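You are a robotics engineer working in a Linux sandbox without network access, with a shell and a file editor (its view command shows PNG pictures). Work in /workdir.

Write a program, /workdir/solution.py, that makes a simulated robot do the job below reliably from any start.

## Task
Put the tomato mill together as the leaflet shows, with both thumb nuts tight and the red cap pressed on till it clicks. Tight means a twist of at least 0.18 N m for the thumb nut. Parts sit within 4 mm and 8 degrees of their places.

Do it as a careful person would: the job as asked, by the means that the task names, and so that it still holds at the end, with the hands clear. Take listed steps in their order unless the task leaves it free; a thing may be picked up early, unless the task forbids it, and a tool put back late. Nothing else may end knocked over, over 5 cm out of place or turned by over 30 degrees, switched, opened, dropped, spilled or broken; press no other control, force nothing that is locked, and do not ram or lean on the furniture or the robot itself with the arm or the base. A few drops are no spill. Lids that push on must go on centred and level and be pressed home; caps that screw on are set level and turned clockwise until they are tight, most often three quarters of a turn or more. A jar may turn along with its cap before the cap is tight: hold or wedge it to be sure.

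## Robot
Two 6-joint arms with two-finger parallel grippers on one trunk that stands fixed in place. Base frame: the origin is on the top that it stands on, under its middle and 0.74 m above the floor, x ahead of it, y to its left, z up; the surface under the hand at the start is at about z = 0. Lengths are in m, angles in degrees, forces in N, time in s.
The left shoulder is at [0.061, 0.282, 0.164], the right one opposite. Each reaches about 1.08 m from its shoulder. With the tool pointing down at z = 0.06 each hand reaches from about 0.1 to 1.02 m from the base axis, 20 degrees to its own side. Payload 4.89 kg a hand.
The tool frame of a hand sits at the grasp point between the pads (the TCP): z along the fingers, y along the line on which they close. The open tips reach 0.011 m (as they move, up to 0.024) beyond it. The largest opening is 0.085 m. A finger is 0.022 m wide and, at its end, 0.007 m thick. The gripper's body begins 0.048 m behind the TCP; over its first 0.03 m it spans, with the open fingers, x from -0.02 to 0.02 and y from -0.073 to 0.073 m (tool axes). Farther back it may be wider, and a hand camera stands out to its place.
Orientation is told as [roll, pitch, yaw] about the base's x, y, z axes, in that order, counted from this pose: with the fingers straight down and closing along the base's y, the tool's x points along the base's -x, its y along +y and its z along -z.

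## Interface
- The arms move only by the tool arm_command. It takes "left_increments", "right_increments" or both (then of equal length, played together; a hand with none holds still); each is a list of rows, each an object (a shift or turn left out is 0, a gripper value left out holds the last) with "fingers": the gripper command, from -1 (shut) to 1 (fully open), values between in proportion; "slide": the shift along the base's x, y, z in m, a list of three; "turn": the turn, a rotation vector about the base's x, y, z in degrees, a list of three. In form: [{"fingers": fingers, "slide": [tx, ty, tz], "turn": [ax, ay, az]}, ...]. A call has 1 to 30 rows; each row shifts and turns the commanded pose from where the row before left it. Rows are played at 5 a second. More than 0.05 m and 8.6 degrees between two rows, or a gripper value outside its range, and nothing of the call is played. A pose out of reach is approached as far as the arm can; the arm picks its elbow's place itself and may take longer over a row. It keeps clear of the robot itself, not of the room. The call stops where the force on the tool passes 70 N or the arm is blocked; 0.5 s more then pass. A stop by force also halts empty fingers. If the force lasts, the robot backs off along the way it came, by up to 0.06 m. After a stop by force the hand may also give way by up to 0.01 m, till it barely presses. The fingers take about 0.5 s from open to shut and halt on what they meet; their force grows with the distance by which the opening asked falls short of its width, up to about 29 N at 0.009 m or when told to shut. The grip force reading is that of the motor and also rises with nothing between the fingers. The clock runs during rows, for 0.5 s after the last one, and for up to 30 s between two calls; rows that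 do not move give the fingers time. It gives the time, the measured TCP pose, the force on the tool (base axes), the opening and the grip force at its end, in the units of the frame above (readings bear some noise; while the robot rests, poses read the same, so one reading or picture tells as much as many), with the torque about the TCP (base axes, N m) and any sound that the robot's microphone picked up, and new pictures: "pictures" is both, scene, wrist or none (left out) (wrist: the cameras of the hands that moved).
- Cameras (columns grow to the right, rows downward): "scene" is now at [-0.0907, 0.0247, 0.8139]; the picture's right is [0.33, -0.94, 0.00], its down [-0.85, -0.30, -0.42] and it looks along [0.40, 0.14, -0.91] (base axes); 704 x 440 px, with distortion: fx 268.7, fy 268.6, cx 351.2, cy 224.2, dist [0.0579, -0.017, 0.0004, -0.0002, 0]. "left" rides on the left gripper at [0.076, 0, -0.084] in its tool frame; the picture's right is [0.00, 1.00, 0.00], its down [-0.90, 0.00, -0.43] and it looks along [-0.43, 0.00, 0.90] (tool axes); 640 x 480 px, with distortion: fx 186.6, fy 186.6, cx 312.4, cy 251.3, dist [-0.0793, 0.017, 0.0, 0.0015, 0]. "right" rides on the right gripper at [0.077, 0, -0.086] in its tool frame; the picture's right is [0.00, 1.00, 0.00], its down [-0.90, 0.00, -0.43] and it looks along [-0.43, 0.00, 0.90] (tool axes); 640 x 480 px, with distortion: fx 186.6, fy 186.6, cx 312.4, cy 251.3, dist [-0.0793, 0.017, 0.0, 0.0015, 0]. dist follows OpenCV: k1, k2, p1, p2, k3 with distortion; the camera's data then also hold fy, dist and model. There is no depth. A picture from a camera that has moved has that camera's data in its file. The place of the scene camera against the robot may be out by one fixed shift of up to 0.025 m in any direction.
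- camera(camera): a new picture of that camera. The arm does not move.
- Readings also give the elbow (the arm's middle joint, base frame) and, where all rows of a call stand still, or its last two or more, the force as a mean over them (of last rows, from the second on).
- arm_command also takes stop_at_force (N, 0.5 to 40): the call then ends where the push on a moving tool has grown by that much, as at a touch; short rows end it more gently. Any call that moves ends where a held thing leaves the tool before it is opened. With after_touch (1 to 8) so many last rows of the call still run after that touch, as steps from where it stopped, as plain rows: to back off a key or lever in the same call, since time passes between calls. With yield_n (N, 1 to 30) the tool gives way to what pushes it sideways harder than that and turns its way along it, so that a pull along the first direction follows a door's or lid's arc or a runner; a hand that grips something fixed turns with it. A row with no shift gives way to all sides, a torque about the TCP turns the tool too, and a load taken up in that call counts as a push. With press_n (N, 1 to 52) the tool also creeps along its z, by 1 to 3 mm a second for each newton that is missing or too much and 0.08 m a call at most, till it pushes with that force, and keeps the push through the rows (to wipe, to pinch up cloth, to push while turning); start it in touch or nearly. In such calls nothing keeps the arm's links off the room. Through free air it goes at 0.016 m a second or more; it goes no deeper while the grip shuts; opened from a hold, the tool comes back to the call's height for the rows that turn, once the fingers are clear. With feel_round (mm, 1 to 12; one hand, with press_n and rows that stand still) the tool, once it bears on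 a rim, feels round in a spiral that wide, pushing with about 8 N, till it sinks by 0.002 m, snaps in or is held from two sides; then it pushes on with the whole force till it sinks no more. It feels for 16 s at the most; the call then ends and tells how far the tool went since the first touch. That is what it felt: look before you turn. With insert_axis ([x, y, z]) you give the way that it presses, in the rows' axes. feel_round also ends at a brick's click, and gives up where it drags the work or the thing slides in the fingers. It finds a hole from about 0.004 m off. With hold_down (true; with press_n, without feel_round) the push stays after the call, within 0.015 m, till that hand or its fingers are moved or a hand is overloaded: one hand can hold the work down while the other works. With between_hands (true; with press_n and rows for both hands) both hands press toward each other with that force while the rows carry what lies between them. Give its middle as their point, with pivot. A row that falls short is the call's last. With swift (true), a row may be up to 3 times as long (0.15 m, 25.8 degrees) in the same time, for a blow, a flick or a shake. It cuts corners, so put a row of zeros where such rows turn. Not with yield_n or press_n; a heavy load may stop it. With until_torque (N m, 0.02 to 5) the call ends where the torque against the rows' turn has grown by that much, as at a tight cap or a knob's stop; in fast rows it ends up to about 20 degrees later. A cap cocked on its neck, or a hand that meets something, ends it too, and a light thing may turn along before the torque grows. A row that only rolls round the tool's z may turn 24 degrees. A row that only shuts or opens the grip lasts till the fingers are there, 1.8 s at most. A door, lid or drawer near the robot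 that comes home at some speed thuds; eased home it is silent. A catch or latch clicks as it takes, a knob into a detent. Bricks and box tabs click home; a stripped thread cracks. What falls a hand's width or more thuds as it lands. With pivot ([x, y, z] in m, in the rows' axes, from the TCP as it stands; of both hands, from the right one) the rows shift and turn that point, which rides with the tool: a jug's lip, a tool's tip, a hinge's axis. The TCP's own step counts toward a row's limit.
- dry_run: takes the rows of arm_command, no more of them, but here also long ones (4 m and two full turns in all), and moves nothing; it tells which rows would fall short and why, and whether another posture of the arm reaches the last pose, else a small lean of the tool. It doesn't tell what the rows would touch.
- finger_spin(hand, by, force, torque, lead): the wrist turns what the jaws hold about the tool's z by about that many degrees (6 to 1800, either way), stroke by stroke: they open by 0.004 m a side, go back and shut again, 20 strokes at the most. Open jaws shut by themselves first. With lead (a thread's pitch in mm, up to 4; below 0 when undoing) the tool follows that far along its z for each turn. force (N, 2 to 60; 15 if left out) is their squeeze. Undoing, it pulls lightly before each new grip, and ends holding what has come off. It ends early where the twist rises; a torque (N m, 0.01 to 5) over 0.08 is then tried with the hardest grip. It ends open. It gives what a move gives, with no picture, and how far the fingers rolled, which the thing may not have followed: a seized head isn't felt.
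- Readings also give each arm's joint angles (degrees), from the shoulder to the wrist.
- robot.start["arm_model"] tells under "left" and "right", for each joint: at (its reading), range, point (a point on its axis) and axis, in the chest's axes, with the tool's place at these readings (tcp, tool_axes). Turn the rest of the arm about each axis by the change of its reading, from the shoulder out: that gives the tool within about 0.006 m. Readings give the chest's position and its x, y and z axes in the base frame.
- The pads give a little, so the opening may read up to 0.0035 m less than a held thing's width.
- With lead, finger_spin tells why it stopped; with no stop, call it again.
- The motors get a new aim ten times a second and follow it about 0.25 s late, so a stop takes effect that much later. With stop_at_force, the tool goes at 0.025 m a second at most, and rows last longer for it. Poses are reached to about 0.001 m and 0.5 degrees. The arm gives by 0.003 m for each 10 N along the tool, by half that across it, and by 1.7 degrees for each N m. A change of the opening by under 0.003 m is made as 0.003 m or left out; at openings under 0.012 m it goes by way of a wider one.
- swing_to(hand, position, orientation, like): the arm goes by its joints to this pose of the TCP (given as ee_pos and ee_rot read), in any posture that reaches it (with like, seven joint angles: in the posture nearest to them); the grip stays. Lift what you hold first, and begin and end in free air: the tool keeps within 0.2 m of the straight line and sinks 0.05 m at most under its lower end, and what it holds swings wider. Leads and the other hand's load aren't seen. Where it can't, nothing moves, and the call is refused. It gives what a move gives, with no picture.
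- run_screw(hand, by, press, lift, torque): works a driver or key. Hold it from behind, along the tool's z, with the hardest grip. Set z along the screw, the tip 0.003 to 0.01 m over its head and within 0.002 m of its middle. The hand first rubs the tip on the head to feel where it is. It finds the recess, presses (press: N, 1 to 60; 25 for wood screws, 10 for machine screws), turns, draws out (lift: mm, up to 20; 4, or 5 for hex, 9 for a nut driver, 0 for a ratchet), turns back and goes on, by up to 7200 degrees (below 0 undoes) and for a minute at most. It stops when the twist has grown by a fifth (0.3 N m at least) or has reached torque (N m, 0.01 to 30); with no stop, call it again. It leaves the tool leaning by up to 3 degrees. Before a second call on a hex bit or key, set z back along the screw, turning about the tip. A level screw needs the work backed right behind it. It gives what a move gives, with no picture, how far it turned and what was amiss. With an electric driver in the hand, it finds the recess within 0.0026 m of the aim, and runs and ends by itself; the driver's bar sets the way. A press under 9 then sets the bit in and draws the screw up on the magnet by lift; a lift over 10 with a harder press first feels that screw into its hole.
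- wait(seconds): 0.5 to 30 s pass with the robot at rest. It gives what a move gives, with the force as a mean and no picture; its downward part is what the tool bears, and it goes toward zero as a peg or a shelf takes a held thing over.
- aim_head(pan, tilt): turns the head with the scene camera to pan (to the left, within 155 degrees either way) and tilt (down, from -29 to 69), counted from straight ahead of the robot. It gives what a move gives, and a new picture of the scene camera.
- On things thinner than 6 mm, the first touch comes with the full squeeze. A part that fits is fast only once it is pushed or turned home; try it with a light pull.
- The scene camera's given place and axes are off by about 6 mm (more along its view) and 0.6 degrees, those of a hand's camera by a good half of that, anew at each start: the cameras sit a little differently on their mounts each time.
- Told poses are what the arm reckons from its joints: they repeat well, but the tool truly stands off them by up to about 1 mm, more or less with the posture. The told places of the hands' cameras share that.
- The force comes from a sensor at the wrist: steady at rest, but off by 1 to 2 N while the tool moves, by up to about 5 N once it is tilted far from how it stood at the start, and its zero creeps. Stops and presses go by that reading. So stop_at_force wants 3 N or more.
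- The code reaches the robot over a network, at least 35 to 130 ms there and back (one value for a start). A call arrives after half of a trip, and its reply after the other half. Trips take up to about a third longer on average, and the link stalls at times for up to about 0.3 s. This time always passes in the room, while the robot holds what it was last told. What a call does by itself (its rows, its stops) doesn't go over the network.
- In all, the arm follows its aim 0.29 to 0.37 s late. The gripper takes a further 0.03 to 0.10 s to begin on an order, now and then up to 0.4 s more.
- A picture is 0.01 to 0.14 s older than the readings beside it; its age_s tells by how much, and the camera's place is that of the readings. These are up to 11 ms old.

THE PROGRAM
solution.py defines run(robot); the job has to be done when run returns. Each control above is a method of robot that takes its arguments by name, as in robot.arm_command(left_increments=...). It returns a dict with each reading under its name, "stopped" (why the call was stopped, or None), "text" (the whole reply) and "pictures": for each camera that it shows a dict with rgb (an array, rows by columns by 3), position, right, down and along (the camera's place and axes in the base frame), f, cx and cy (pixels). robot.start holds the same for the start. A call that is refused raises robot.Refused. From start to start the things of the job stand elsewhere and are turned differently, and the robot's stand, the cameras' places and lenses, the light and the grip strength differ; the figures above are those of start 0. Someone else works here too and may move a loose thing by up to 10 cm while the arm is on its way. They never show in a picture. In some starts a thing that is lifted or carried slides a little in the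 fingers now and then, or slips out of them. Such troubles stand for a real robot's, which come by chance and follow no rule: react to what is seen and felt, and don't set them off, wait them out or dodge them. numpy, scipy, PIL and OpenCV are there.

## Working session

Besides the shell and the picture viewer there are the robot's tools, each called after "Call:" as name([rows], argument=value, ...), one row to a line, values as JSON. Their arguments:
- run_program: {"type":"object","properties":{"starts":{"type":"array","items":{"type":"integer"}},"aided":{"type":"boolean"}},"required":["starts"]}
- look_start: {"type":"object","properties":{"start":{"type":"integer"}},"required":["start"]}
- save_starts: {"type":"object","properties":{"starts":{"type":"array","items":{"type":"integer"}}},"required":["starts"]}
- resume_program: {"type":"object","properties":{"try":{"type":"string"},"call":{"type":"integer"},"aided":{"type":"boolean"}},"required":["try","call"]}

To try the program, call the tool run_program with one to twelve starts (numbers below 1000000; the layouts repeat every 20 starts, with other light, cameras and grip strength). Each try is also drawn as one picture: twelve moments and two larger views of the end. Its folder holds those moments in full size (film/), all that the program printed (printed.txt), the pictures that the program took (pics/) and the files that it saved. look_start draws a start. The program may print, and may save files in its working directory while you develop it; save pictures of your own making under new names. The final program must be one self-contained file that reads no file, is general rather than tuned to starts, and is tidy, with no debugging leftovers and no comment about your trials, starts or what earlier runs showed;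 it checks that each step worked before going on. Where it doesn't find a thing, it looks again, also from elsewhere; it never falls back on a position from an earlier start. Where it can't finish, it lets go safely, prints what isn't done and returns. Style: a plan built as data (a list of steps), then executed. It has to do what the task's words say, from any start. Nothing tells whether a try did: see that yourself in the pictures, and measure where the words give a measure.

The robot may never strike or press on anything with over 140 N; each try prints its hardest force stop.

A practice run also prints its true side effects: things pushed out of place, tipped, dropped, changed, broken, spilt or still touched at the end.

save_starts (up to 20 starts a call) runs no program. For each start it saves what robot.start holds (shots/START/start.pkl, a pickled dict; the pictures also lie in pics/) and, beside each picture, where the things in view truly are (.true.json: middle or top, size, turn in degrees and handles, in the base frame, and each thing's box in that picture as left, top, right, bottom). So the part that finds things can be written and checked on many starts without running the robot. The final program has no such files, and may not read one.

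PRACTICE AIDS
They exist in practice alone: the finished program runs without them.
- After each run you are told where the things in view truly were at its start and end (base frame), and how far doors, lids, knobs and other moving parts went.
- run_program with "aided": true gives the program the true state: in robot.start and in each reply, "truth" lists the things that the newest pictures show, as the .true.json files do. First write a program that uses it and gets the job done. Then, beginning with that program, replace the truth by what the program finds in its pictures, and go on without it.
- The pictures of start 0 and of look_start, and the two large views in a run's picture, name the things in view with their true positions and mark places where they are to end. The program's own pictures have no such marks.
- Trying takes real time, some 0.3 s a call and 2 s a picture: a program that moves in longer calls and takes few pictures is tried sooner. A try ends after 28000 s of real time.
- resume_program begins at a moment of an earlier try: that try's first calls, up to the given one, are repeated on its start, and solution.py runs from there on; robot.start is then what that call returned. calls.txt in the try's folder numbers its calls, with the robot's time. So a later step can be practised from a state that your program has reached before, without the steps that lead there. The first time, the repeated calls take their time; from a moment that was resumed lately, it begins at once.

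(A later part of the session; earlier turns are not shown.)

```bash
cd /workdir; cat src/d_zfind.py src/e_arm.py
```

```text
# ---------------------------------------------------------------- finding things

def stance(height, tilt=0.0, toward=0.0):
    """A way to lie: the origin's height in mm, and how far and toward which of its sides the thing's axis leans."""
    return pose(UP * height * MM, spin(spin(UP, toward)[:, 1], tilt))


@dataclass
class Looks:
    """How to spot a kind of thing: a patch or ring of colour (middle and radius in mm), and the ways it may lie."""
    colour: str
    patch: tuple
    radius: float
    stances: list
    yaws: range = range(1)
    spread: tuple = (0.004, 0.004, 0, 0, 0, 0)
    leeway: tuple = (9, 9)
    hollow: bool = False


FLAT, LOOSE = (0.004, 0.004, 0, 0, 0, 6), (0.004, 0.004, 0.003, 6, 6, 8)

LOOKS = {
    "bowl": Looks("blue", (0, 0, 128), 88, [stance(0)], range(-180, 0, 6), FLAT, (17, 17), True),
    "leaflet": Looks("pale", (0, 45, 85), 130, [stance(0)], range(-150, -29, 3), FLAT, (170, 70)),
    "bridge": Looks("blue", (0, 0, 8), 60, [stance(12), stance(0)], range(-90, 90, 3), (0.004, 0.004, 0.001, 0, 0, 3), (90, 20)),
    "sieve": Looks("pale", (0, 0, 3), 48, [stance(0)], leeway=(23, 23)),
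    "paddle": Looks("pale", (0, 0, 14), 44, [stance(0, 14, 130), stance(14)] + [stance(7, 19, side) for side in range(0, 360, 45)],
                    range(0, 360, 15), LOOSE, (22, 22)),
    "paddle holder": Looks("wood", (0, 0, 6), 42, [stance(0)], leeway=(21, 21)),
    "crank": Looks("wood", (68, 0, 28), 14, [stance(0)], range(0, 360, 6), FLAT),
    "cap": Looks("red", (0, 0, 10), 12, [stance(0)]),
    "spring": Looks("black", (0, 0, 17), 12, [stance(0)]),
    "nut": Looks("brass", (0, 0, 11), 12, [stance(0)], leeway=(16, 16)),
}


def lattice(reach, step):
    """Level shifts on a square grid."""
    lines = [np.arange(-int(far / step), int(far / step) + 1) * step for far in np.broadcast_to(reach, 2)]
    return np.stack(np.meshgrid(*lines, [0.0], indexing="ij"), -1)[:, :, 0]


def unclaimed(view, points, colour, things):
    """Which points the view shows with no known thing of that colour before or behind them."""
    return view.shows(view.level(points, 0), [thing for thing in things if colour in thing.shape.colours])


def patches(views, looks, height, middle, reach, things):
    """Places at a height where the views agree on a patch that no known thing accounts for, the strongest first."""
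    cells = 16 if looks.hollow else 4
    grid = lattice(reach, looks.radius * MM / cells) + (middle[0], middle[1], height)
    radius = np.linalg.norm(lattice(2, 1 / cells), axis=-1)
    inner, outer = np.exp(-((radius - 1) / 0.07) ** 2 if looks.hollow else -radius ** 2), np.exp(-radius ** 2 / 4)
    inner, outer = inner / inner.sum(), outer / outer.sum()
    votes, voters = 0, 1
    for view in views:
        uv = view.project(grid)
        tint, table = sample(view.tints[looks.colour], uv), sample(view.tints["table"] * view.free, uv)
        lit = tint > 0.2
        lit[lit] = view.shows(grid[lit], things) & unclaimed(view, grid[lit], looks.colour, things)
        patch = cv2.filter2D(tint * lit, -1, inner - outer, borderType=cv2.BORDER_CONSTANT)
        votes = votes + np.maximum(patch, 0) * (0.3 + cv2.filter2D(table, -1, outer))
        voters = voters + sample(view.free, uv)
    votes = votes / np.sqrt(voters)
    peaks = (votes >= cv2.dilate(votes, np.ones((7, 7)))) & (votes > 0.01)
    return grid[peaks][np.argsort(-votes[peaks])]


def best_poses(views, kind, frames, shifts, count, points=110):
    """Of all frames under all small shifts, those whose edges agree best with the views."""
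    scores = np.zeros((len(frames), len(shifts)))
    for view in views:
        for score, frame in zip(scores, frames):
            edges = view.outline(Thing(kind, frame))
            edges = edges[::len(edges) // points + 1]
            uv, normals = view.trace(frame, edges)
            slopes = (view.project(carry(frame, edges[:, :3]) + spin(UP, -yaw_of(frame))[:, None] * MM) - uv) / MM
            score += (sample(view.soft_grain, uv + np.tensordot(shifts, slopes, 1)) * doubled(normals)).sum(-1).mean(1)
    return [shifted(frames[i], spin(UP, yaw_of(frames[i])) @ shifts[scores[i].argmax()])
            for i in np.argsort(-scores.max(1))[:count]]


def merit(views, thing, things):
    """From 0 to 1, how well the views bear out the thing's edges and its colours."""
    edges, tints = [], []
    every = len(thing.shape.cloud) // 150 + 1
    cloud, colours = carry(thing.frame, thing.shape.cloud[::every]), thing.shape.colours[::every]
    for view in views:
        uv, normals = view.trace(thing.frame, view.outline(thing, things))
        edges.append((sample(view.grain, uv) * doubled(normals)).sum(-1))
        shown = view.shows(cloud + unit(view.eye - cloud) * 0.006, [thing, *things])
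        for name in set(colours):
            uv = view.project(cloud[shown & (colours == name)])
            tints.append(np.maximum(sample(view.tints[name], uv), sample(view.glare, uv) * (name in ("brass", "pale"))))
    edges, tints = np.concatenate(edges), np.concatenate(tints)
    full = len(views[0].outline(thing))
    return edges.sum() / max(len(edges), 0.3 * full) * min(1.0, 0.55 + 0.6 * tints.sum() / (len(tints) + 1))


def home_in(views, thing, things, spread, leeway=0.008):
    """The thing as the views show it, looked for within a small level shift of where it is thought to be."""
    shifts = lattice(leeway, max(leeway / 8, min(np.linalg.norm(view.eye - thing.middle) for view in views) / 200))
    frame = best_poses(views, thing.kind, [thing.frame], shifts.reshape(-1, 3), 1, 400)[0]
    found = fit(views, Thing(thing.kind, frame), spread, things, about=pose(frame[:3, 3]))[0]
    found.merit = merit(views, found, things)
    return found


def find(views, kind, things, middle=(0.35, 0.0), reach=0.7):
    """The likeliest pose of a kind of thing near a place, apart from the things already known."""
    looks = LOOKS[kind]
    patch = np.multiply(looks.patch, MM)
    leeway = np.multiply(looks.leeway, MM)
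    best = None
    for place in patches(views, looks, carry(looks.stances[0], patch)[2], middle, reach, things)[:6] if views else ():
        near = sorted((view for view in views if looks.hollow or view.shows(place[None], things)[0]),
                      key=lambda view: np.linalg.norm(view.eye - place) ** 2 / abs(view.eye - place)[2])[:4]
        if not near or best and best.merit > 0.62:
            continue
        frames = [pose(axes=spin(UP, yaw)) @ lie for lie in looks.stances for yaw in looks.yaws]
        frames = [shifted(frame, (place - carry(frame, patch)) * (1, 1, 0)) for frame in frames]
        shifts = lattice(leeway, max(leeway[1] / 16, np.linalg.norm(near[0].eye - place) / 140)).reshape(-1, 3)
        for frame in best_poses(near, kind, frames, shifts, 3 if len(looks.stances) > 2 else 1):
            thing = home_in(near, Thing(kind, frame), things, looks.spread, min(leeway[1], 0.02))
            cloud = carry(thing.frame, thing.shape.cloud[thing.shape.colours == looks.colour])
            own = max(unclaimed(view, cloud[::len(cloud) // 60 + 1], looks.colour, things).mean() for view in near)
            if own > 0.45 and thing.merit > (best.merit if best else 0.3):
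                best = thing
    return best


# ---------------------------------------------------------------- moving an arm

SELF_MARGIN, MAST_MARGIN = 0.031, 0.025
CEILING = 0.38


class Arm:
    """One arm: its readings, the pose it was last told, and the moves it can make."""

    def __init__(self, cell, side):
        self.cell, self.side = cell, side
        self.linkage = Linkage(side, cell.reply)
        self.aim = self.tool
        self.mount = np.eye(4)
        self.load = self.grasp = None
        self.parked = False

    def read(self, name):
        return self.cell.reply[f"{self.side}_{name}"]

    @property
    def tool(self):
        turn = Rotation.from_euler("xyz", self.read("ee_rot"), degrees=True).as_matrix()
        return pose(self.read("ee_pos"), turn @ FINGERS_DOWN)

    @property
    def other(self):
        return self.cell.arms["right" if self.side == "left" else "left"]

    def balls(self, tools, opening, load=None):
        """The hand, and what it holds, as balls for a stack of tool poses."""
        own = hand_balls(opening)
        if load:
            cloud = load.shape.cloud[::max(1, len(load.shape.cloud) // 90)]
            own = np.vstack([own, np.c_[carry(load.frame, cloud), np.full(len(cloud), 0.003)]])
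        centres = np.einsum("nij,kj->nki", tools[:, :3, :3], own[:, :3]) + tools[:, None, :3, 3]
        return np.concatenate([centres, np.broadcast_to(own[:, 3:], centres.shape[:2] + (1,))], -1)

    def body(self, tool=None):
        """The whole arm as balls."""
        tools = (self.tool if tool is None else tool)[None]
        _, upper, lower = self.linkage.solve(tools)
        return np.vstack([self.linkage.column, upper[0], lower[0], self.balls(tools, WIDEST)[0, :8]])

    def room(self, tools, opening, things, load=None, alone=False):
        """The least gap to the things and to the robot at each tool pose; negative where the arm cannot go.

        alone: as if the other arm were parked.
        """
        tools = np.asarray(tools)
        ok, upper, lower = self.linkage.solve(tools)
        least = np.full(len(tools), -1.0)
        tools, upper, lower = tools[ok], upper[ok], lower[ok]
        if not ok.any():
            return least
        hand = self.balls(tools, opening, load)
        moving, bulk = np.concatenate([hand, lower], 1), np.concatenate([hand[:, :8], lower], 1)
        other = self.other.body(self.other.rest_pose() if alone else None)
        gaps = [gap(bulk, other) - SELF_MARGIN, gap(upper, other) - SELF_MARGIN,
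                gap(bulk[:, np.r_[:8, -8:0]], upper[:, :12]) - SELF_MARGIN,
                gap(hand[:, :8], lower[:, :11]) - SELF_MARGIN,
                gap(moving, np.vstack([other[:2], self.linkage.column])) - SELF_MARGIN,
                gap(moving, Linkage.MAST), gap(upper, Linkage.MAST) - MAST_MARGIN,
                gap(hand, other[:21]) - 0.008,
                (bulk[..., 2] - bulk[..., 3]).min(1)]
        gaps += [(thing.distance(moving[..., :3], 0.08) - moving[..., 3]).min(1) for thing in things]
        least[ok] = np.min(gaps, axis=0)
        return least

    def arc(self, a, b):
        """Poses from a to b round the arm's base, the wrist turning the way that its joint allows."""
        hub, ends = self.linkage.hub, []
        for tool in (a, b):
            dx, dy = tool[:2, 3] - hub[:2]
            upright = pose(axes=tool[:3, :3] @ FINGERS_DOWN)
            bearing, yaw = self.linkage.bearing(tool[:3, 3] - tool[:3, 2] * TOOL_LENGTH), yaw_of(upright)
            lean = Rotation.from_matrix(spin(UP, -yaw) @ upright[:3, :3]).as_rotvec(degrees=True)
            ends.append([np.degrees(np.arctan2(dy, dx)), np.hypot(dx, dy), tool[2, 3], bearing + wrap(yaw - bearing), *lean])
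        first, change = np.array(ends[0]), np.subtract(ends[1], ends[0])
        length = np.hypot(np.radians(change[0]) * max(ends[0][1], ends[1][1]), change[1])
        rows = max(1, int(np.ceil(max(length / 0.034, np.linalg.norm(change[3:]) / 7.5))))
        poses = []
        for t in np.arange(rows + 1) / rows:
            around, far, z, yaw, *lean = first + change * t
            position = hub * (1, 1, 0) + spin(UP, around)[:, 0] * far + UP * z
            poses.append(pose(position, spin(UP, yaw) @ spin(lean, 1) @ FINGERS_DOWN))
        return np.array(poses)

    def route(self, a, b, opening, things, load=None):
        """The cheapest heights along the arc from a to b: its poses and cost, or None where there is no way."""
        track = self.arc(a, b)
        levels = np.arange(min(a[2, 3], b[2, 3]), max(CEILING, a[2, 3], b[2, 3]) + 0.012, 0.024)
        first, last = np.abs(levels - a[2, 3]).argmin(), np.abs(levels - b[2, 3]).argmin()
        grid = np.repeat(track[:, None], len(levels), 1)
        grid[:, :, 2, 3] = levels
        grid[0, first], grid[-1, last] = a, b
        room = np.array([self.room(column, opening, things, load) for column in grid])
        room[0, first] = max(room[0, first], 0.003)
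        height_toll = 3 * levels if load else 12 * np.abs(levels - 0.22)
        toll = np.where(room > 0.002, 1 + height_toll + 30 * np.maximum(1 - room / 0.03, 0) ** 2, np.inf)
        costs, queue, before = {}, [(0.0, (0, first), None)], {}
        while queue:
            cost, node, parent = heapq.heappop(queue)
            if node in costs:
                continue
            costs[node], before[node] = cost, parent
            for step, climb in ((0, 1), (0, -1), (1, 0), (1, 1), (1, -1)):
                i, j = node[0] + step, node[1] + climb
                if i < len(track) and 0 <= j < len(levels):
                    price = max(toll[i, j], toll[node[0], j], toll[i, node[1]] if step else 0)
                    if np.isfinite(price):
                        heapq.heappush(queue, (cost + price, (i, j), node))
        node = (len(track) - 1, last)
        if node not in costs:
            return None
        cost, poses = costs[node], []
        while before[node]:
            poses.append(grid[node])
            node = before[node]
        return poses[::-1], cost

    def way(self, a, b, opening, things, load=None):
        """A clear way from a to b, straight along the arc or else by way of a place in the open."""
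        direct = self.route(a, b, opening, things, load)
        if direct:
            return direct[0]
        for x, y in ((0.36, 0.1), (0.45, 0.35), (0.3, -0.15)):
            via = pose((x, self.linkage.sign * y, 0.3), tool_axes(-self.linkage.sign * 30))
            legs = [self.route(p, q, opening, things, load) for p, q in ((a, via), (via, b))]
            if all(legs):
                return legs[0][0] + legs[1][0]
        return None

    def play(self, poses, opening=None, **options):
        """Send the tool through the poses; True unless it was stopped or fell short."""
        poses = [p for a, b in zip([self.aim] + list(poses), poses) for p in straight(a, b, 0.048, 8.4)]
        for first in range(0, len(poses), 30):
            batch = poses[first:first + 30]
            rows = [{"slide": (b[:3, 3] - a[:3, 3]).tolist(), "turn": turn_between(a, b).tolist()}
                    for a, b in zip([self.aim] + batch, batch)]
            if opening is not None:
                rows[0]["fingers"] = float(np.clip(2 * opening / WIDEST - 1, -1, 1))
            reply = self.cell.call("arm_command", **{f"{self.side}_increments": rows}, **options)
            stopped = reply["stopped"] or "out of reach" in reply["text"]
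            self.aim = self.tool if stopped else batch[-1]
            self.check_load()
            if stopped:
                return False
        return True

    def check_load(self):
        if self.load and self.read("opening") < self.grasp.grip.width * MM * 0.4:
            self.cell.last_place = carry(self.tool, self.load.middle)
            self.load = None
            raise Trouble("it slipped out of the fingers")

    def move(self, poses, opening=None):
        """Send the tool through poses that should be free."""
        if not self.play(poses, opening):
            raise Trouble(f"the {self.side} arm was stopped on its way")

    def fingers(self, opening):
        self.play([self.aim], opening)

    def slide(self, by, step=0.04, **options):
        """Shift the tool straight from where it was last told to be."""
        return self.play(straight(self.aim, shifted(self.aim, by), step), **options)

    def settle(self, goal, attempts=3):
        """Bring the tool onto a pose close by, as nearly as the arm's steps of 1 mm and half a degree allow."""
        for attempt in range(attempts):
            steps = np.r_[(goal[:3, 3] - self.tool[:3, 3]) / MM, turn_between(self.tool, goal) * 2]
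            steps = np.round(steps) * (np.abs(steps) > 0.5 + 0.1 * attempt)
            if not steps.any():
                return
            self.move([pose(self.aim[:3, 3] + steps[:3] * MM, spin(steps[3:], 0.5) @ self.aim[:3, :3])])

    def command(self, name, **arguments):
        """A call that moves the tool in a way of its own."""
        reply = self.cell.call(name, **arguments)
        self.aim = self.tool
        self.check_load()
        return reply

    def press(self, way, **how):
        """Push along a way with the tool otherwise at rest."""
        self.command("arm_command", **{f"{self.side}_increments": [{}] * 5}, insert_axis=way.tolist(), **how)

    def look(self):
        picture = self.cell.call("camera", camera=self.side)["pictures"][self.side]
        robot = np.vstack([self.body()[:-12], self.other.body(), Linkage.MAST])
        view = View(picture, self.tool, self.read("opening"), robot, self.mount)
        view.load = self.load and Thing(self.load.kind, self.tool @ self.load.frame)
        return view

    def rest_pose(self, bearing=150, far=0.56):
        turn = self.linkage.sign * bearing
        return pose(self.linkage.hub * (1, 1, 0) + spin(UP, turn)[:, 0] * far + UP * 0.36, tool_axes(turn))

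    def park(self):
        """Swing the arm back, close in to its base, where it is out of the other's way."""
        if not self.parked:
            self.go(self.rest_pose(10, 0.36), alone=False)
            self.swing([self.rest_pose(115, 0.34), self.rest_pose()])
            self.parked = True

    def swing(self, stations):
        self.move([p for a, b in zip([self.aim] + stations, stations) for p in self.arc(a, b)[1:]])

    def go(self, goal, opening=None, alone=True):
        """Travel to a pose by a clear way, the other arm parked first."""
        if alone:
            self.other.park()
        if self.parked:
            self.swing([self.rest_pose(115, 0.34), self.rest_pose(10, 0.36)])
            self.parked = False
        if opening is not None and opening < self.read("opening") - 0.005:
            self.fingers(opening)
        poses = self.way(self.aim, goal, opening or self.read("opening"), self.cell.obstacles(), self.load)
        if poses is None:
            raise NoWay(f"the {self.side} arm has no clear way")
        self.move(poses + [goal], opening)
```

```bash
cd /workdir; cat src/f_cell.py src/g_job.py
```

```text
# ---------------------------------------------------------------- knowing where things are

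# Places high above the table from which a hand looks, as (x, y, yaw) for the left arm; each sweep takes the next set.
SWEEPS = (((0.42, 0.3, 0), (0.38, 0.02, 0), (0.3, -0.28, -60)),
          ((0.4, 0.55, 40), (0.48, 0.25, -90), (0.28, 0.05, -140), (0.45, -0.2, -20)),
          ((0.35, 0.45, -60), (0.5, 0.4, 60), (0.32, 0.1, 30), (0.35, -0.15, -120)))
SURE = 0.55


def kind_of(name):
    return "nut" if name.endswith("nut") else name


class Cell:
    """The robot, and where it believes the things to be."""

    def __init__(self, robot):
        self.robot, self.reply = robot, robot.start
        self.things, self.fitted, self.failed_grasps = {}, [], []
        self.last_place, self.mill_in_doubt, self.heard = None, False, ""
        self.arms = {side: Arm(self, side) for side in ("left", "right")}
        self.sweeps = {arm: cycle(SWEEPS) for arm in self.arms.values()}

    def call(self, name, **arguments):
        try:
            reply = getattr(self.robot, name)(**arguments)
        except self.robot.Refused as refusal:
            raise Trouble(f"{name} was refused: {refusal}")
        if "left_ee_pos" in reply:
            self.reply = reply
        self.heard += str(reply.get("heard", ""))
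        return reply

    def by_readiness(self):
        """The arms, the one that is out first."""
        return sorted(self.arms.values(), key=lambda arm: arm.parked)

    def lose(self, name):
        """Give up knowing where a thing is, but for a hint where to look."""
        if name in self.things:
            self.last_place = self.things.pop(name).middle

    def obstacles(self, *but):
        return [thing for name, thing in self.things.items() if name not in but]

    def pictures(self, arm, tools):
        """A view from each of the tool poses that the arm has a clear way to."""
        views = []
        for tool in tools:
            with suppress(NoWay):
                arm.go(tool, None if arm.load else WIDEST)
                views.append(arm.look())
        return views

    def sweep(self, arm):
        sign = arm.linkage.sign
        return self.pictures(arm, [pose((x, sign * y, 0.31), tool_axes(sign * yaw)) for x, y, yaw in next(self.sweeps[arm])])

    def look_round(self, place):
        """Views of a place from several sides, by the first arm that gets there."""
        for arm in self.by_readiness():
            sides = [tool_axes(arm.linkage.bearing(place) + turn) for turn in (-100, 0, 100)]
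            tools = np.array([pose(place * (1, 1, 0) + UP * 0.25 + axes[:, 0] * 0.03, axes) for axes in sides])
            views = self.pictures(arm, tools[arm.room(tools, WIDEST, self.obstacles(), alone=True) > 0.005])
            if views:
                return views
        return []

    def spot(self, views, name):
        """Look for a thing in the views and note its pose."""
        found = find(views, kind_of(name), self.obstacles(name))
        if found:
            self.things[name] = found
        return found

    def calibrate(self, arm):
        """Find how a hand's camera truly sits, from three sides of the empty bowl."""
        bowl, tools = self.things["bowl"], []
        for yaw, height in ((-130, 0.2), (-40, 0.26), (50, 0.2)):
            axes = tool_axes(arm.linkage.sign * yaw)
            tools.append(pose(bowl.frame[:3, 3] + UP * height - axes[:, 0] * 0.03, axes))
        views = self.pictures(arm, tools)
        for radii in ((12, 8, 5, 3), (3, 2, 1.5, 1.5)):
            bowl, change = fit(views, bowl, (0.02, 0.02, 0, 0, 0, 5), radii=radii, mount=(0.005,) * 3 + (0.6,) * 3)
            arm.mount = arm.mount @ change
            for view in views:
                view.set_mount(arm.mount)
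        if len(views) < 2 or merit(views, bowl, []) < 0.7:
            arm.mount = np.eye(4)
            self.lose("bowl")
            raise Trouble("the pictures of the bowl do not agree")
        self.things["bowl"] = bowl
        return views

    def survey(self, names):
        """Look over the table with each hand, and note the bowl, the leaflet, the holders and the named parts."""
        for arm in self.arms.values():
            if not arm.parked:
                arm.slide(UP * max(0.34 - arm.aim[2, 3], 0))
        views = []
        for arm in (self.arms["right"], self.arms["left"]):
            high = self.sweep(arm)
            for name in ("bowl", "leaflet"):
                if name not in self.things and not self.spot(high, name):
                    raise Trouble(f"the {name} is not to be seen")
            views += self.calibrate(arm) + high
            for view in high:
                view.set_mount(arm.mount)
        for name in ("leaflet", *sorted(names, key=lambda name: -SHAPES[kind_of(name)].extent), "paddle holder"):
            found = self.spot(views, name)
            if name == "bridge" and found and found.frame[2, 3] > 0.006:
                self.things["bridge holder"] = Thing("bridge holder", raised(found.frame, -found.frame[2, 3]))

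    def recheck(self, views, name):
        """The thing's pose from close views: where it was, or else somewhere near."""
        thing = self.things[name]
        found = home_in(views, thing, self.obstacles(name), LOOKS[thing.kind].spread)
        if found.merit < SURE:
            other = find(views, thing.kind, self.obstacles(name), thing.middle, 0.15)
            found = other if other and other.merit > found.merit + 0.03 else found
        if found.merit < 0.36:
            self.lose(name)
            raise Trouble(f"the {name} is not where it was")
        self.things[name] = found
        return found

    def search(self, name):
        """Look for a lost part where it was last, then all over the table."""
        views = [] if self.last_place is None else self.look_round(self.last_place)
        found = self.spot(views, name)
        for arm in self.by_readiness():
            if found and found.merit > SURE - 0.05:
                return
            views += self.sweep(arm)
            found = self.spot(views, name)
        if not found:
            raise Trouble(f"the {name} is not to be found")

    def locate_mill(self, views):
        """Fit the bowl anew; the parts in it go along."""
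        before = self.things["bowl"]
        bowl = home_in(views, before, self.obstacles("bowl"), (0.004, 0.004, 0.001, 0, 0, 3))
        if bowl.merit < SURE:
            bowl = find(views, "bowl", self.obstacles("bowl", *self.fitted), before.middle, 0.25)
        self.mill_in_doubt = not bowl or bowl.merit < SURE
        if self.mill_in_doubt:
            raise Trouble("the bowl is not where it was")
        if abs(wrap(yaw_of(bowl.frame) - yaw_of(before.frame))) > 90:
            bowl.frame = bowl.frame @ pose(axes=spin(UP, 180))
        for name in self.fitted:
            self.things[name].frame = bowl.frame @ inverse(before.frame) @ self.things[name].frame
        self.things["bowl"] = bowl


# ---------------------------------------------------------------- taking hold of a part

@dataclass
class Grip:
    """In mm: where the pads take a part, how far the tips pass that place, and the part's width there.

    turns: the lines on which the fingers may close; leans: how far they may lean if the part is to be seated so.
    """
    at: tuple
    depth: float
    width: float
    turns: range = range(0, 360, 15)
    leans: float = 27


ACROSS = range(0, 360, 180)
GRIPS = {"sieve": [Grip((0, 0, 12), 7, 22)],
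         "paddle": [Grip((0, 0, 54), 14, 12.7)],
         "spring": [Grip((0, 0, 21), 10, 20.4)],
         "bridge": [Grip((x, 0, 4), 7, 26, ACROSS) for x in (0, -22, 22)],
         "nut": [Grip((0, 0, 10.5), 6, 23.8, leans=0)],
         "crank": [Grip((0, 0, 6), 4.5, 24, ACROSS, 18), Grip((68, 0, 28), 10, 24.6, leans=-1)],
         "cap": [Grip((0, 0, 8), 5.5, 21.6)]}
LEANS = range(-45, 46, 9)
FINGER_ROOM = 0.02


@dataclass
class Grasp:
    """A way to take a part: the tool's pose at the part, and the pose from which it comes in."""
    grip: Grip
    turn: float
    lean: float
    tool: np.ndarray
    above: np.ndarray
    arm: Arm = None
    cost: float = 0.0


def lay_grasp(thing, grip, turn, lean):
    """The grasp as deep as the grip asks, but with the tips' lowest corner off the table."""
    pads = thing.frame @ pose(np.multiply(grip.at, MM), tool_axes(turn, lean))
    along = pads[:3, 2]
    pads = shifted(pads, pads[:3, 0] * -0.006 * np.clip(lean / 27, -1, 1))
    corners = carry(pads, [(x, y * (grip.width * MM / 2 + 0.007), 0) for x in (-0.011, 0.011) for y in (-1, 1)])
    over_floor = carry(inverse(thing.frame), corners)[:, 2].min() - (grip.at[2] - grip.depth) * MM
    depth = min(over_floor / max(np.cos(np.radians(lean)), 0.1), (corners[:, 2].min() - 0.0015) / max(-along[2], 0.1))
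    tool = shifted(pads, along * (depth - tip_reach(grip.width * MM)))
    cloud = carry(inverse(pads), carry(thing.frame, thing.shape.cloud))
    nearest = cloud[np.abs(cloud[:, 0]) < 0.04, 2].min()
    back = max(depth + 0.024 - nearest, (0.08 - tool[2, 3]) / max(-along[2], 0.6))
    return Grasp(grip, turn, lean, tool, shifted(tool, -along * back))


def seat_poses(step, bowl, held):
    """The tool's poses that put a part, held so, on its seat."""
    return np.array([bowl @ pose(np.multiply(step.seat, MM), spin(UP, yaw)) @ inverse(held) for yaw in step.yaws])


def strain(arm, tools):
    """A price for turning the wrist far from its middle."""
    return np.array([abs(wrap(yaw_of(tool @ pose(axes=FINGERS_DOWN)) - arm.linkage.bearing(tool[:3, 3]))) for tool in tools]) / 180


def best_seat(cell, arm, step, held, width):
    """The roomiest tool pose that seats the part, held so; None if there is none."""
    tools = seat_poses(step, cell.things["bowl"].frame, held)
    tools = tools[strain(arm, tools) < 0.86]
    if not len(tools):
        return None
    room = np.min([arm.room([raised(tool, rise) for tool in tools], width * MM + 0.012, cell.obstacles(step.name), alone=True)
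                   for rise in (0, 0.1)], axis=0)
    best = np.argmin(strain(arm, tools) + 2 * np.maximum(1 - room / 0.01, 0) + 9 * (room < 0.0005))
    return tools[best] if room[best] >= 0.0005 else None


def grasps(cell, thing, others, leans):
    """The clear ways to take hold of a part, the cheapest first."""
    found = []
    for rank, grip in enumerate(GRIPS[thing.kind]):
        options = [lay_grasp(thing, grip, turn, lean) for turn in grip.turns for lean in leans]
        options = [option for option in options if option.tool[2, 2] < -0.6]
        tools, opening = np.array([option.tool for option in options]), grip.width * MM + FINGER_ROOM
        for arm in cell.arms.values() if options else ():
            room = np.min([arm.room(stack, opening, others, alone=True) for stack in
                           (tools, [option.above for option in options], [raised(tool, 0.04) for tool in tools])], axis=0)
            hand = arm.balls(tools, opening)
            clear = (room > 0.002) & ((thing.distance(hand[..., :3]) - hand[..., 3]).min(1) > 0.0005)
            costs = strain(arm, tools) + 4 * np.maximum(1 - room / 0.02, 0) + 1.5 * arm.parked + (rank > 0)
            found += [replace(option, arm=arm, cost=cost + abs(option.lean) / 12)
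                      for option, cost, ok in zip(options, costs, clear) if ok]
    return sorted(found, key=lambda grasp: grasp.cost)


def seatable(cell, step, thing, options):
    """The first of the grasps with which the part can go straight to its seat."""
    for grasp in [option for option in options if abs(option.lean) <= option.grip.leans][:25]:
        if best_seat(cell, grasp.arm, step, inverse(grasp.tool) @ thing.frame, grasp.grip.width) is not None:
            return grasp
    return None


def choose_grasp(cell, step):
    thing = cell.things[step.name]
    options = grasps(cell, thing, cell.obstacles(step.name), LEANS)
    if not options:
        raise Trouble(f"no hand can take the {step.name}")
    return seatable(cell, step, thing, options) or options[0]


def pick(cell, step):
    """Take the part up, after a close look at it. Gives the arm that holds it."""
    name = step.name
    for _ in range(4):
        planned = choose_grasp(cell, step)
        arm, width = planned.arm, planned.grip.width * MM
        arm.go(planned.above, width + FINGER_ROOM)
        thing = cell.recheck([arm.look()], name)
        grasp = lay_grasp(thing, planned.grip, planned.turn, planned.lean)
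        if np.linalg.norm((grasp.tool - planned.tool)[:3, 3]) < 0.008 and np.linalg.norm(turn_between(grasp.tool, planned.tool)) < 8:
            break
    else:
        raise Trouble(f"the {name} does not keep still")
    arm.settle(grasp.above, 1)
    if not arm.slide((grasp.tool - arm.tool)[:3, 3], 0.005, stop_at_force=5):
        raise Trouble(f"the fingers met something at the {name}")
    arm.settle(grasp.tool, 1)
    arm.fingers(0)
    if not -0.004 < arm.read("opening") - width < 0.002:
        raise Trouble(f"the {name} is not between the fingers")
    held = inverse(arm.tool) @ thing.frame
    off_centre = carry(held, np.multiply(grasp.grip.at, MM))[1]
    arm.load, arm.grasp = Thing(thing.kind, shifted(held, (0, -off_centre, 0))), grasp
    cell.lose(name)
    if not arm.slide(UP * 0.04, 0.015):
        raise Trouble(f"the {name} did not come up")
    return arm


def set_down(cell, arm, step):
    """Put the held part on a free patch of the table, from where it can be taken the right way."""
    places = np.array([(x, y, 0) for x in np.arange(0.2, 0.56, 0.04) for y in np.arange(-0.4, 0.41, 0.04)])
    free = np.min([thing.distance(places + UP * z, 1) for thing in cell.obstacles() for z in (0.01, 0.12)], axis=0)
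    price = np.linalg.norm(places - arm.tool[:3, 3], axis=1) * 0.1 - np.minimum(free - arm.load.shape.extent, 0.08)
    lie = LOOKS[step.kind].stances[0]
    for place in places[np.argsort(price)][:60]:
        frames = [pose(place, spin(UP, yaw)) @ lie for yaw in range(0, 360, 30)]
        tools = np.array([frame @ inverse(arm.load.frame) for frame in frames])
        room = arm.room(tools, WIDEST, cell.obstacles(), arm.load)
        best = np.argmin(strain(arm, tools) + 9 * (room < 0.012))
        thing = Thing(step.kind, frames[best])
        if room[best] >= 0.012 and seatable(cell, step, thing, grasps(cell, thing, cell.obstacles(), (0,))):
            break
    else:
        raise Trouble(f"there is no free place for the {step.name}")
    arm.go(raised(tools[best], 0.03))
    arm.slide(-UP * 0.05, 0.002, stop_at_force=3)
    let_go(cell, arm, step)
    arm.slide(-arm.aim[:3, 2] * 0.05)


def let_go(cell, arm, step):
    cell.things[step.name] = Thing(step.kind, arm.tool @ arm.load.frame)
    arm.load = None
    arm.fingers(arm.grasp.grip.width * MM + 0.012)


def fetch(cell, step):
    """Get the part into a hand, held so that it can go to its seat. Gives that arm."""
    for _ in range(4):
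        if step.name not in cell.things:
            cell.search(step.name)
        arm = pick(cell, step)
        if abs(arm.grasp.lean) <= arm.grasp.grip.leans and best_seat(cell, arm, step, arm.load.frame, arm.grasp.grip.width) is not None:
            return arm
        set_down(cell, arm, step)
    raise Trouble(f"the {step.name} cannot be taken the right way")


# ---------------------------------------------------------------- putting a part on its seat

def weigh_up(cell, arm):
    """A picture in which the held part's pose in the fingers is found anew."""
    view = arm.look()
    kind = arm.load.kind
    grip = view.tool @ pose(carry(arm.load.frame, np.multiply(arm.grasp.grip.at, MM)))
    turnable = len(LOOKS[kind].yaws) > 1
    load = fit([view], Thing(kind, view.tool @ arm.load.frame), (0.002, 0.001, 0.0007, 0, 1.5 * (kind == "paddle"), 2 * turnable),
               cell.obstacles(), about=grip)[0]
    load.merit = merit([view], load, cell.obstacles())
    arm.load, view.load = Thing(kind, inverse(view.tool) @ load.frame), load
    return view


def measure(cell, arm, step, views):
    """Look at the held part and at its seat. Gives the tool's pose with the part home."""
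    views.append(weigh_up(cell, arm))
    cell.locate_mill(views)
    seat = cell.things["bowl"].frame @ pose(np.multiply(step.seat, MM))
    if step.onto:
        base = cell.things[step.onto] = fit(views, cell.things[step.onto], step.play, cell.obstacles(step.onto))[0]
        axis, foot = base.frame[:3, 2], base.frame[:3, 3]
        seat[:2, 3] = (foot + axis * (step.guide * MM - foot[2]) / axis[2])[:2]
        if step.kind == "crank":
            seat[:3, :3] = spin(UP, yaw_of(base.frame))
    now = yaw_of(views[-1].load.frame) - yaw_of(seat)
    yaw = now if len(step.yaws) > 2 else min(step.yaws, key=lambda yaw: abs(wrap(yaw - now)))
    return seat @ pose(axes=spin(UP, yaw)) @ inverse(arm.load.frame)


def line_up(cell, arm, step):
    """Bring the held part over its seat, looking from the side and then from close above. Gives the tool's pose at home."""
    home, views = best_seat(cell, arm, step, arm.load.frame, arm.grasp.grip.width), []
    if home is None:
        raise Trouble(f"the {step.name} cannot be seated as it is held")
    clear = raised(home, (step.clear - step.seat[2]) * MM)
    arm.go(shifted(clear, clear[:3, 1] * 0.035))
    home = measure(cell, arm, step, views)
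    arm.move([raised(home, clear[2, 3] - home[2, 3]), raised(home, step.entry * MM + 0.006)])
    home = measure(cell, arm, step, views)
    arm.settle(raised(home, step.entry * MM + 0.002))
    return home


def let_down(arm, home):
    """Lower the part; where it catches, press lightly and then feel for the hole. True once it is home."""
    ways = [{}, {"press_n": 8}, {"press_n": 8, "feel_round": 3}, {"press_n": 8, "feel_round": 3}]
    for way in ways:
        if way:
            arm.press(-UP, **way)
        if arm.tool[2, 3] - home[2, 3] > 0.0015:
            arm.slide(UP * (home[2, 3] - 0.004 - arm.aim[2, 3]), 0.0015, stop_at_force=4)
        if arm.tool[2, 3] - home[2, 3] < 0.0015:
            return True
    return False


def insert(cell, arm, step):
    for _ in range(3):
        home = line_up(cell, arm, step)
        if let_down(arm, home):
            return
        arm.slide(UP * (home[2, 3] + step.entry * MM + 0.008 - arm.aim[2, 3]), 0.004)
    raise Trouble(f"the {step.name} does not go home")


def withdraw(arm):
    arm.slide(UP * max(0.225 - arm.aim[2, 3], 0.03), 0.02)


def inspect(cell, views, step, height):
    """Find the part anew at its seat. Gives how far above a height in mm it sits."""
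    cell.locate_mill(views)
    bowl, others = cell.things["bowl"].frame, cell.obstacles(step.name)
    meant = bowl @ pose(np.multiply((*step.seat[:2], height), MM))
    thing = Thing(step.kind, pose(meant[:3, 3], spin(UP, yaw_of(cell.things[step.name].frame))))
    thing = home_in(views, thing, others, step.slack, 0.003)
    off = (thing.frame - meant)[:3, 3]
    if thing.merit < 0.2 or np.hypot(*off[:2]) > 0.004 or tilt_of(thing.frame) > 8:
        raise Trouble(f"the {step.name} is not on its seat")
    cell.things[step.name] = thing
    return off[2] / MM


def seat_part(cell, step):
    arm = fetch(cell, step)
    insert(cell, arm, step)
    let_go(cell, arm, step)
    withdraw(arm)
    arm.fingers(WIDEST)
    if abs(inspect(cell, [arm.look()], step, step.seat[2])) > 3.5:
        raise Trouble(f"the {step.name} is not right down")
    cell.fitted.append(step.name)


def over_seat(cell, step, tips):
    """The arm that is out, and its upright pose over the fitted part with the tips at a height in mm."""
    arm = min(cell.arms.values(), key=lambda arm: arm.parked)
    place = cell.things[step.name].frame[:3, 3] * (1, 1, 0) + UP * (tips * MM + tip_reach(0.02))
    tools = np.array([pose(place, tool_axes(yaw)) for yaw in range(0, 360, 10)])
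    return arm, tools[strain(arm, tools).argmin()]


def tighten(cell, step):
    """Spin the nut down, looking at it between goes, till it is on the bridge and bears the twist."""
    rise, held = step.seat[2] - NUT_DOWN, False
    for _ in range(9):
        arm, tool = over_seat(cell, step, NUT_DOWN + np.clip(rise, 0, 6) + 5.5)
        arm.move([tool] if arm.aim[2, 3] < 0.19 else [raised(tool, arm.aim[2, 3] - tool[2, 3]), tool], 0.038)
        arm.settle(tool, 2)
        if held:
            arm.command("finger_spin", hand=arm.side, by=30, lead=PITCH, torque=FIRM_TWIST)
            withdraw(arm)
            return
        reply = arm.command("finger_spin", hand=arm.side, by=800, lead=PITCH, torque=TIGHT_TWIST)
        arm.fingers(0.05)
        rise = max(rise - reply["fingers rolled"] / 360 * PITCH, 0)
        rise = rise + inspect(cell, [arm.look()], step, NUT_DOWN + rise)
        held = "twist" in (reply["stopped"] or "") and rise < 1.2
    raise Trouble(f"the {step.name} does not come tight")


def press_home(cell, step):
    """Press the cap with the shut finger tips, harder and harder, till it clicks."""
    arm, tool = over_seat(cell, step, step.seat[2] + 18)
    arm.move([raised(tool, arm.aim[2, 3] - tool[2, 3])], 0)
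    arm.fingers(0)
    arm.move([raised(tool, 0.006)])
    arm.settle(raised(tool, 0.005), 2)
    if arm.slide(-UP * 0.01, 0.001, stop_at_force=4):
        raise Trouble(f"the finger tips did not meet the {step.name}")
    for force in (18, 28, 40, 52):
        arm.press(-UP, press_n=force)
        if "snap" in cell.heard:
            break
    arm.slide(UP * 0.006, 0.002)
    withdraw(arm)
    arm.fingers(WIDEST)
    if "snap" not in cell.heard:
        raise Trouble(f"the {step.name} did not click")


# ---------------------------------------------------------------- the plan

@dataclass
class Step:
    """A part's seat in the bowl's frame, the rise from which it may touch, and the height that clears the mill, in mm."""
    name: str
    seat: tuple
    entry: float
    clear: float = 180
    yaws: tuple = range(0, 360, 15)
    onto: str = None
    guide: float = 0
    play: tuple = (0.0015, 0.0015, 0, 0, 0, 0)
    slack: tuple = (0.001, 0.001, 0.002, 0, 0, 0)
    fasten: object = None

    @property
    def kind(self):
        return kind_of(self.name)


NUT_DOWN, PITCH, TIGHT_TWIST, FIRM_TWIST = 138, 1.0, 0.21, 0.28
SHAFT, ROCKING = (0.0015, 0.0015, 0.0003, 1, 1, 4), (0.001, 0.001, 0.002, 3, 3, 3)
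PLAN = [Step("sieve", (0, 0, 70), 9, slack=ROCKING),
        Step("paddle", (0, 0, 74.5), 14.5, yaws=(0,), onto="sieve", guide=89, slack=ROCKING),
        Step("spring", (0, 0, 97.5), 67.5, onto="paddle", guide=150, play=SHAFT),
        Step("bridge", (0, 0, 130), 35, yaws=(0, 180), slack=ROCKING),
        Step("first nut", (102, 0, 144), 10, fasten=tighten),
        Step("second nut", (-102, 0, 144), 10, fasten=tighten),
        Step("crank", (0, 0, 143.2), 22, yaws=(0,), onto="paddle", guide=155, play=SHAFT, slack=ROCKING),
        Step("cap", (0, 0, 156), 9, 198, onto="paddle", guide=162, play=SHAFT, fasten=press_home)]


def recover(cell, step):
    """Get the hands empty and up in the clear."""
    for arm in cell.arms.values():
        if arm.load:
            arm.slide(UP * 0.03, 0.01)
            set_down(cell, arm, step)
        if not arm.parked and arm.aim[2, 3] < 0.22:
            arm.fingers(min(arm.read("opening") + 0.012, WIDEST))
            withdraw(arm)
    if step.name not in cell.fitted:
        cell.lose(step.name)


def carry_out(cell, step):
    """Do a step, trying again after trouble. True once it is done."""
    cell.heard, troubled = "", False
    for _ in range(6):
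        try:
            if troubled:
                recover(cell, step)
            if step.name not in cell.fitted:
                seat_part(cell, step)
            if step.fasten:
                step.fasten(cell, step)
            return True
        except Trouble as trouble:
            print(f"{step.name}: {trouble}")
            troubled = True
    return False


def run(robot):
    cell = Cell(robot)
    cell.survey()
    for step in PLAN:
        if not carry_out(cell, step):
            print("Not done:", step.name)
            return
    print("The mill is put together.")
```

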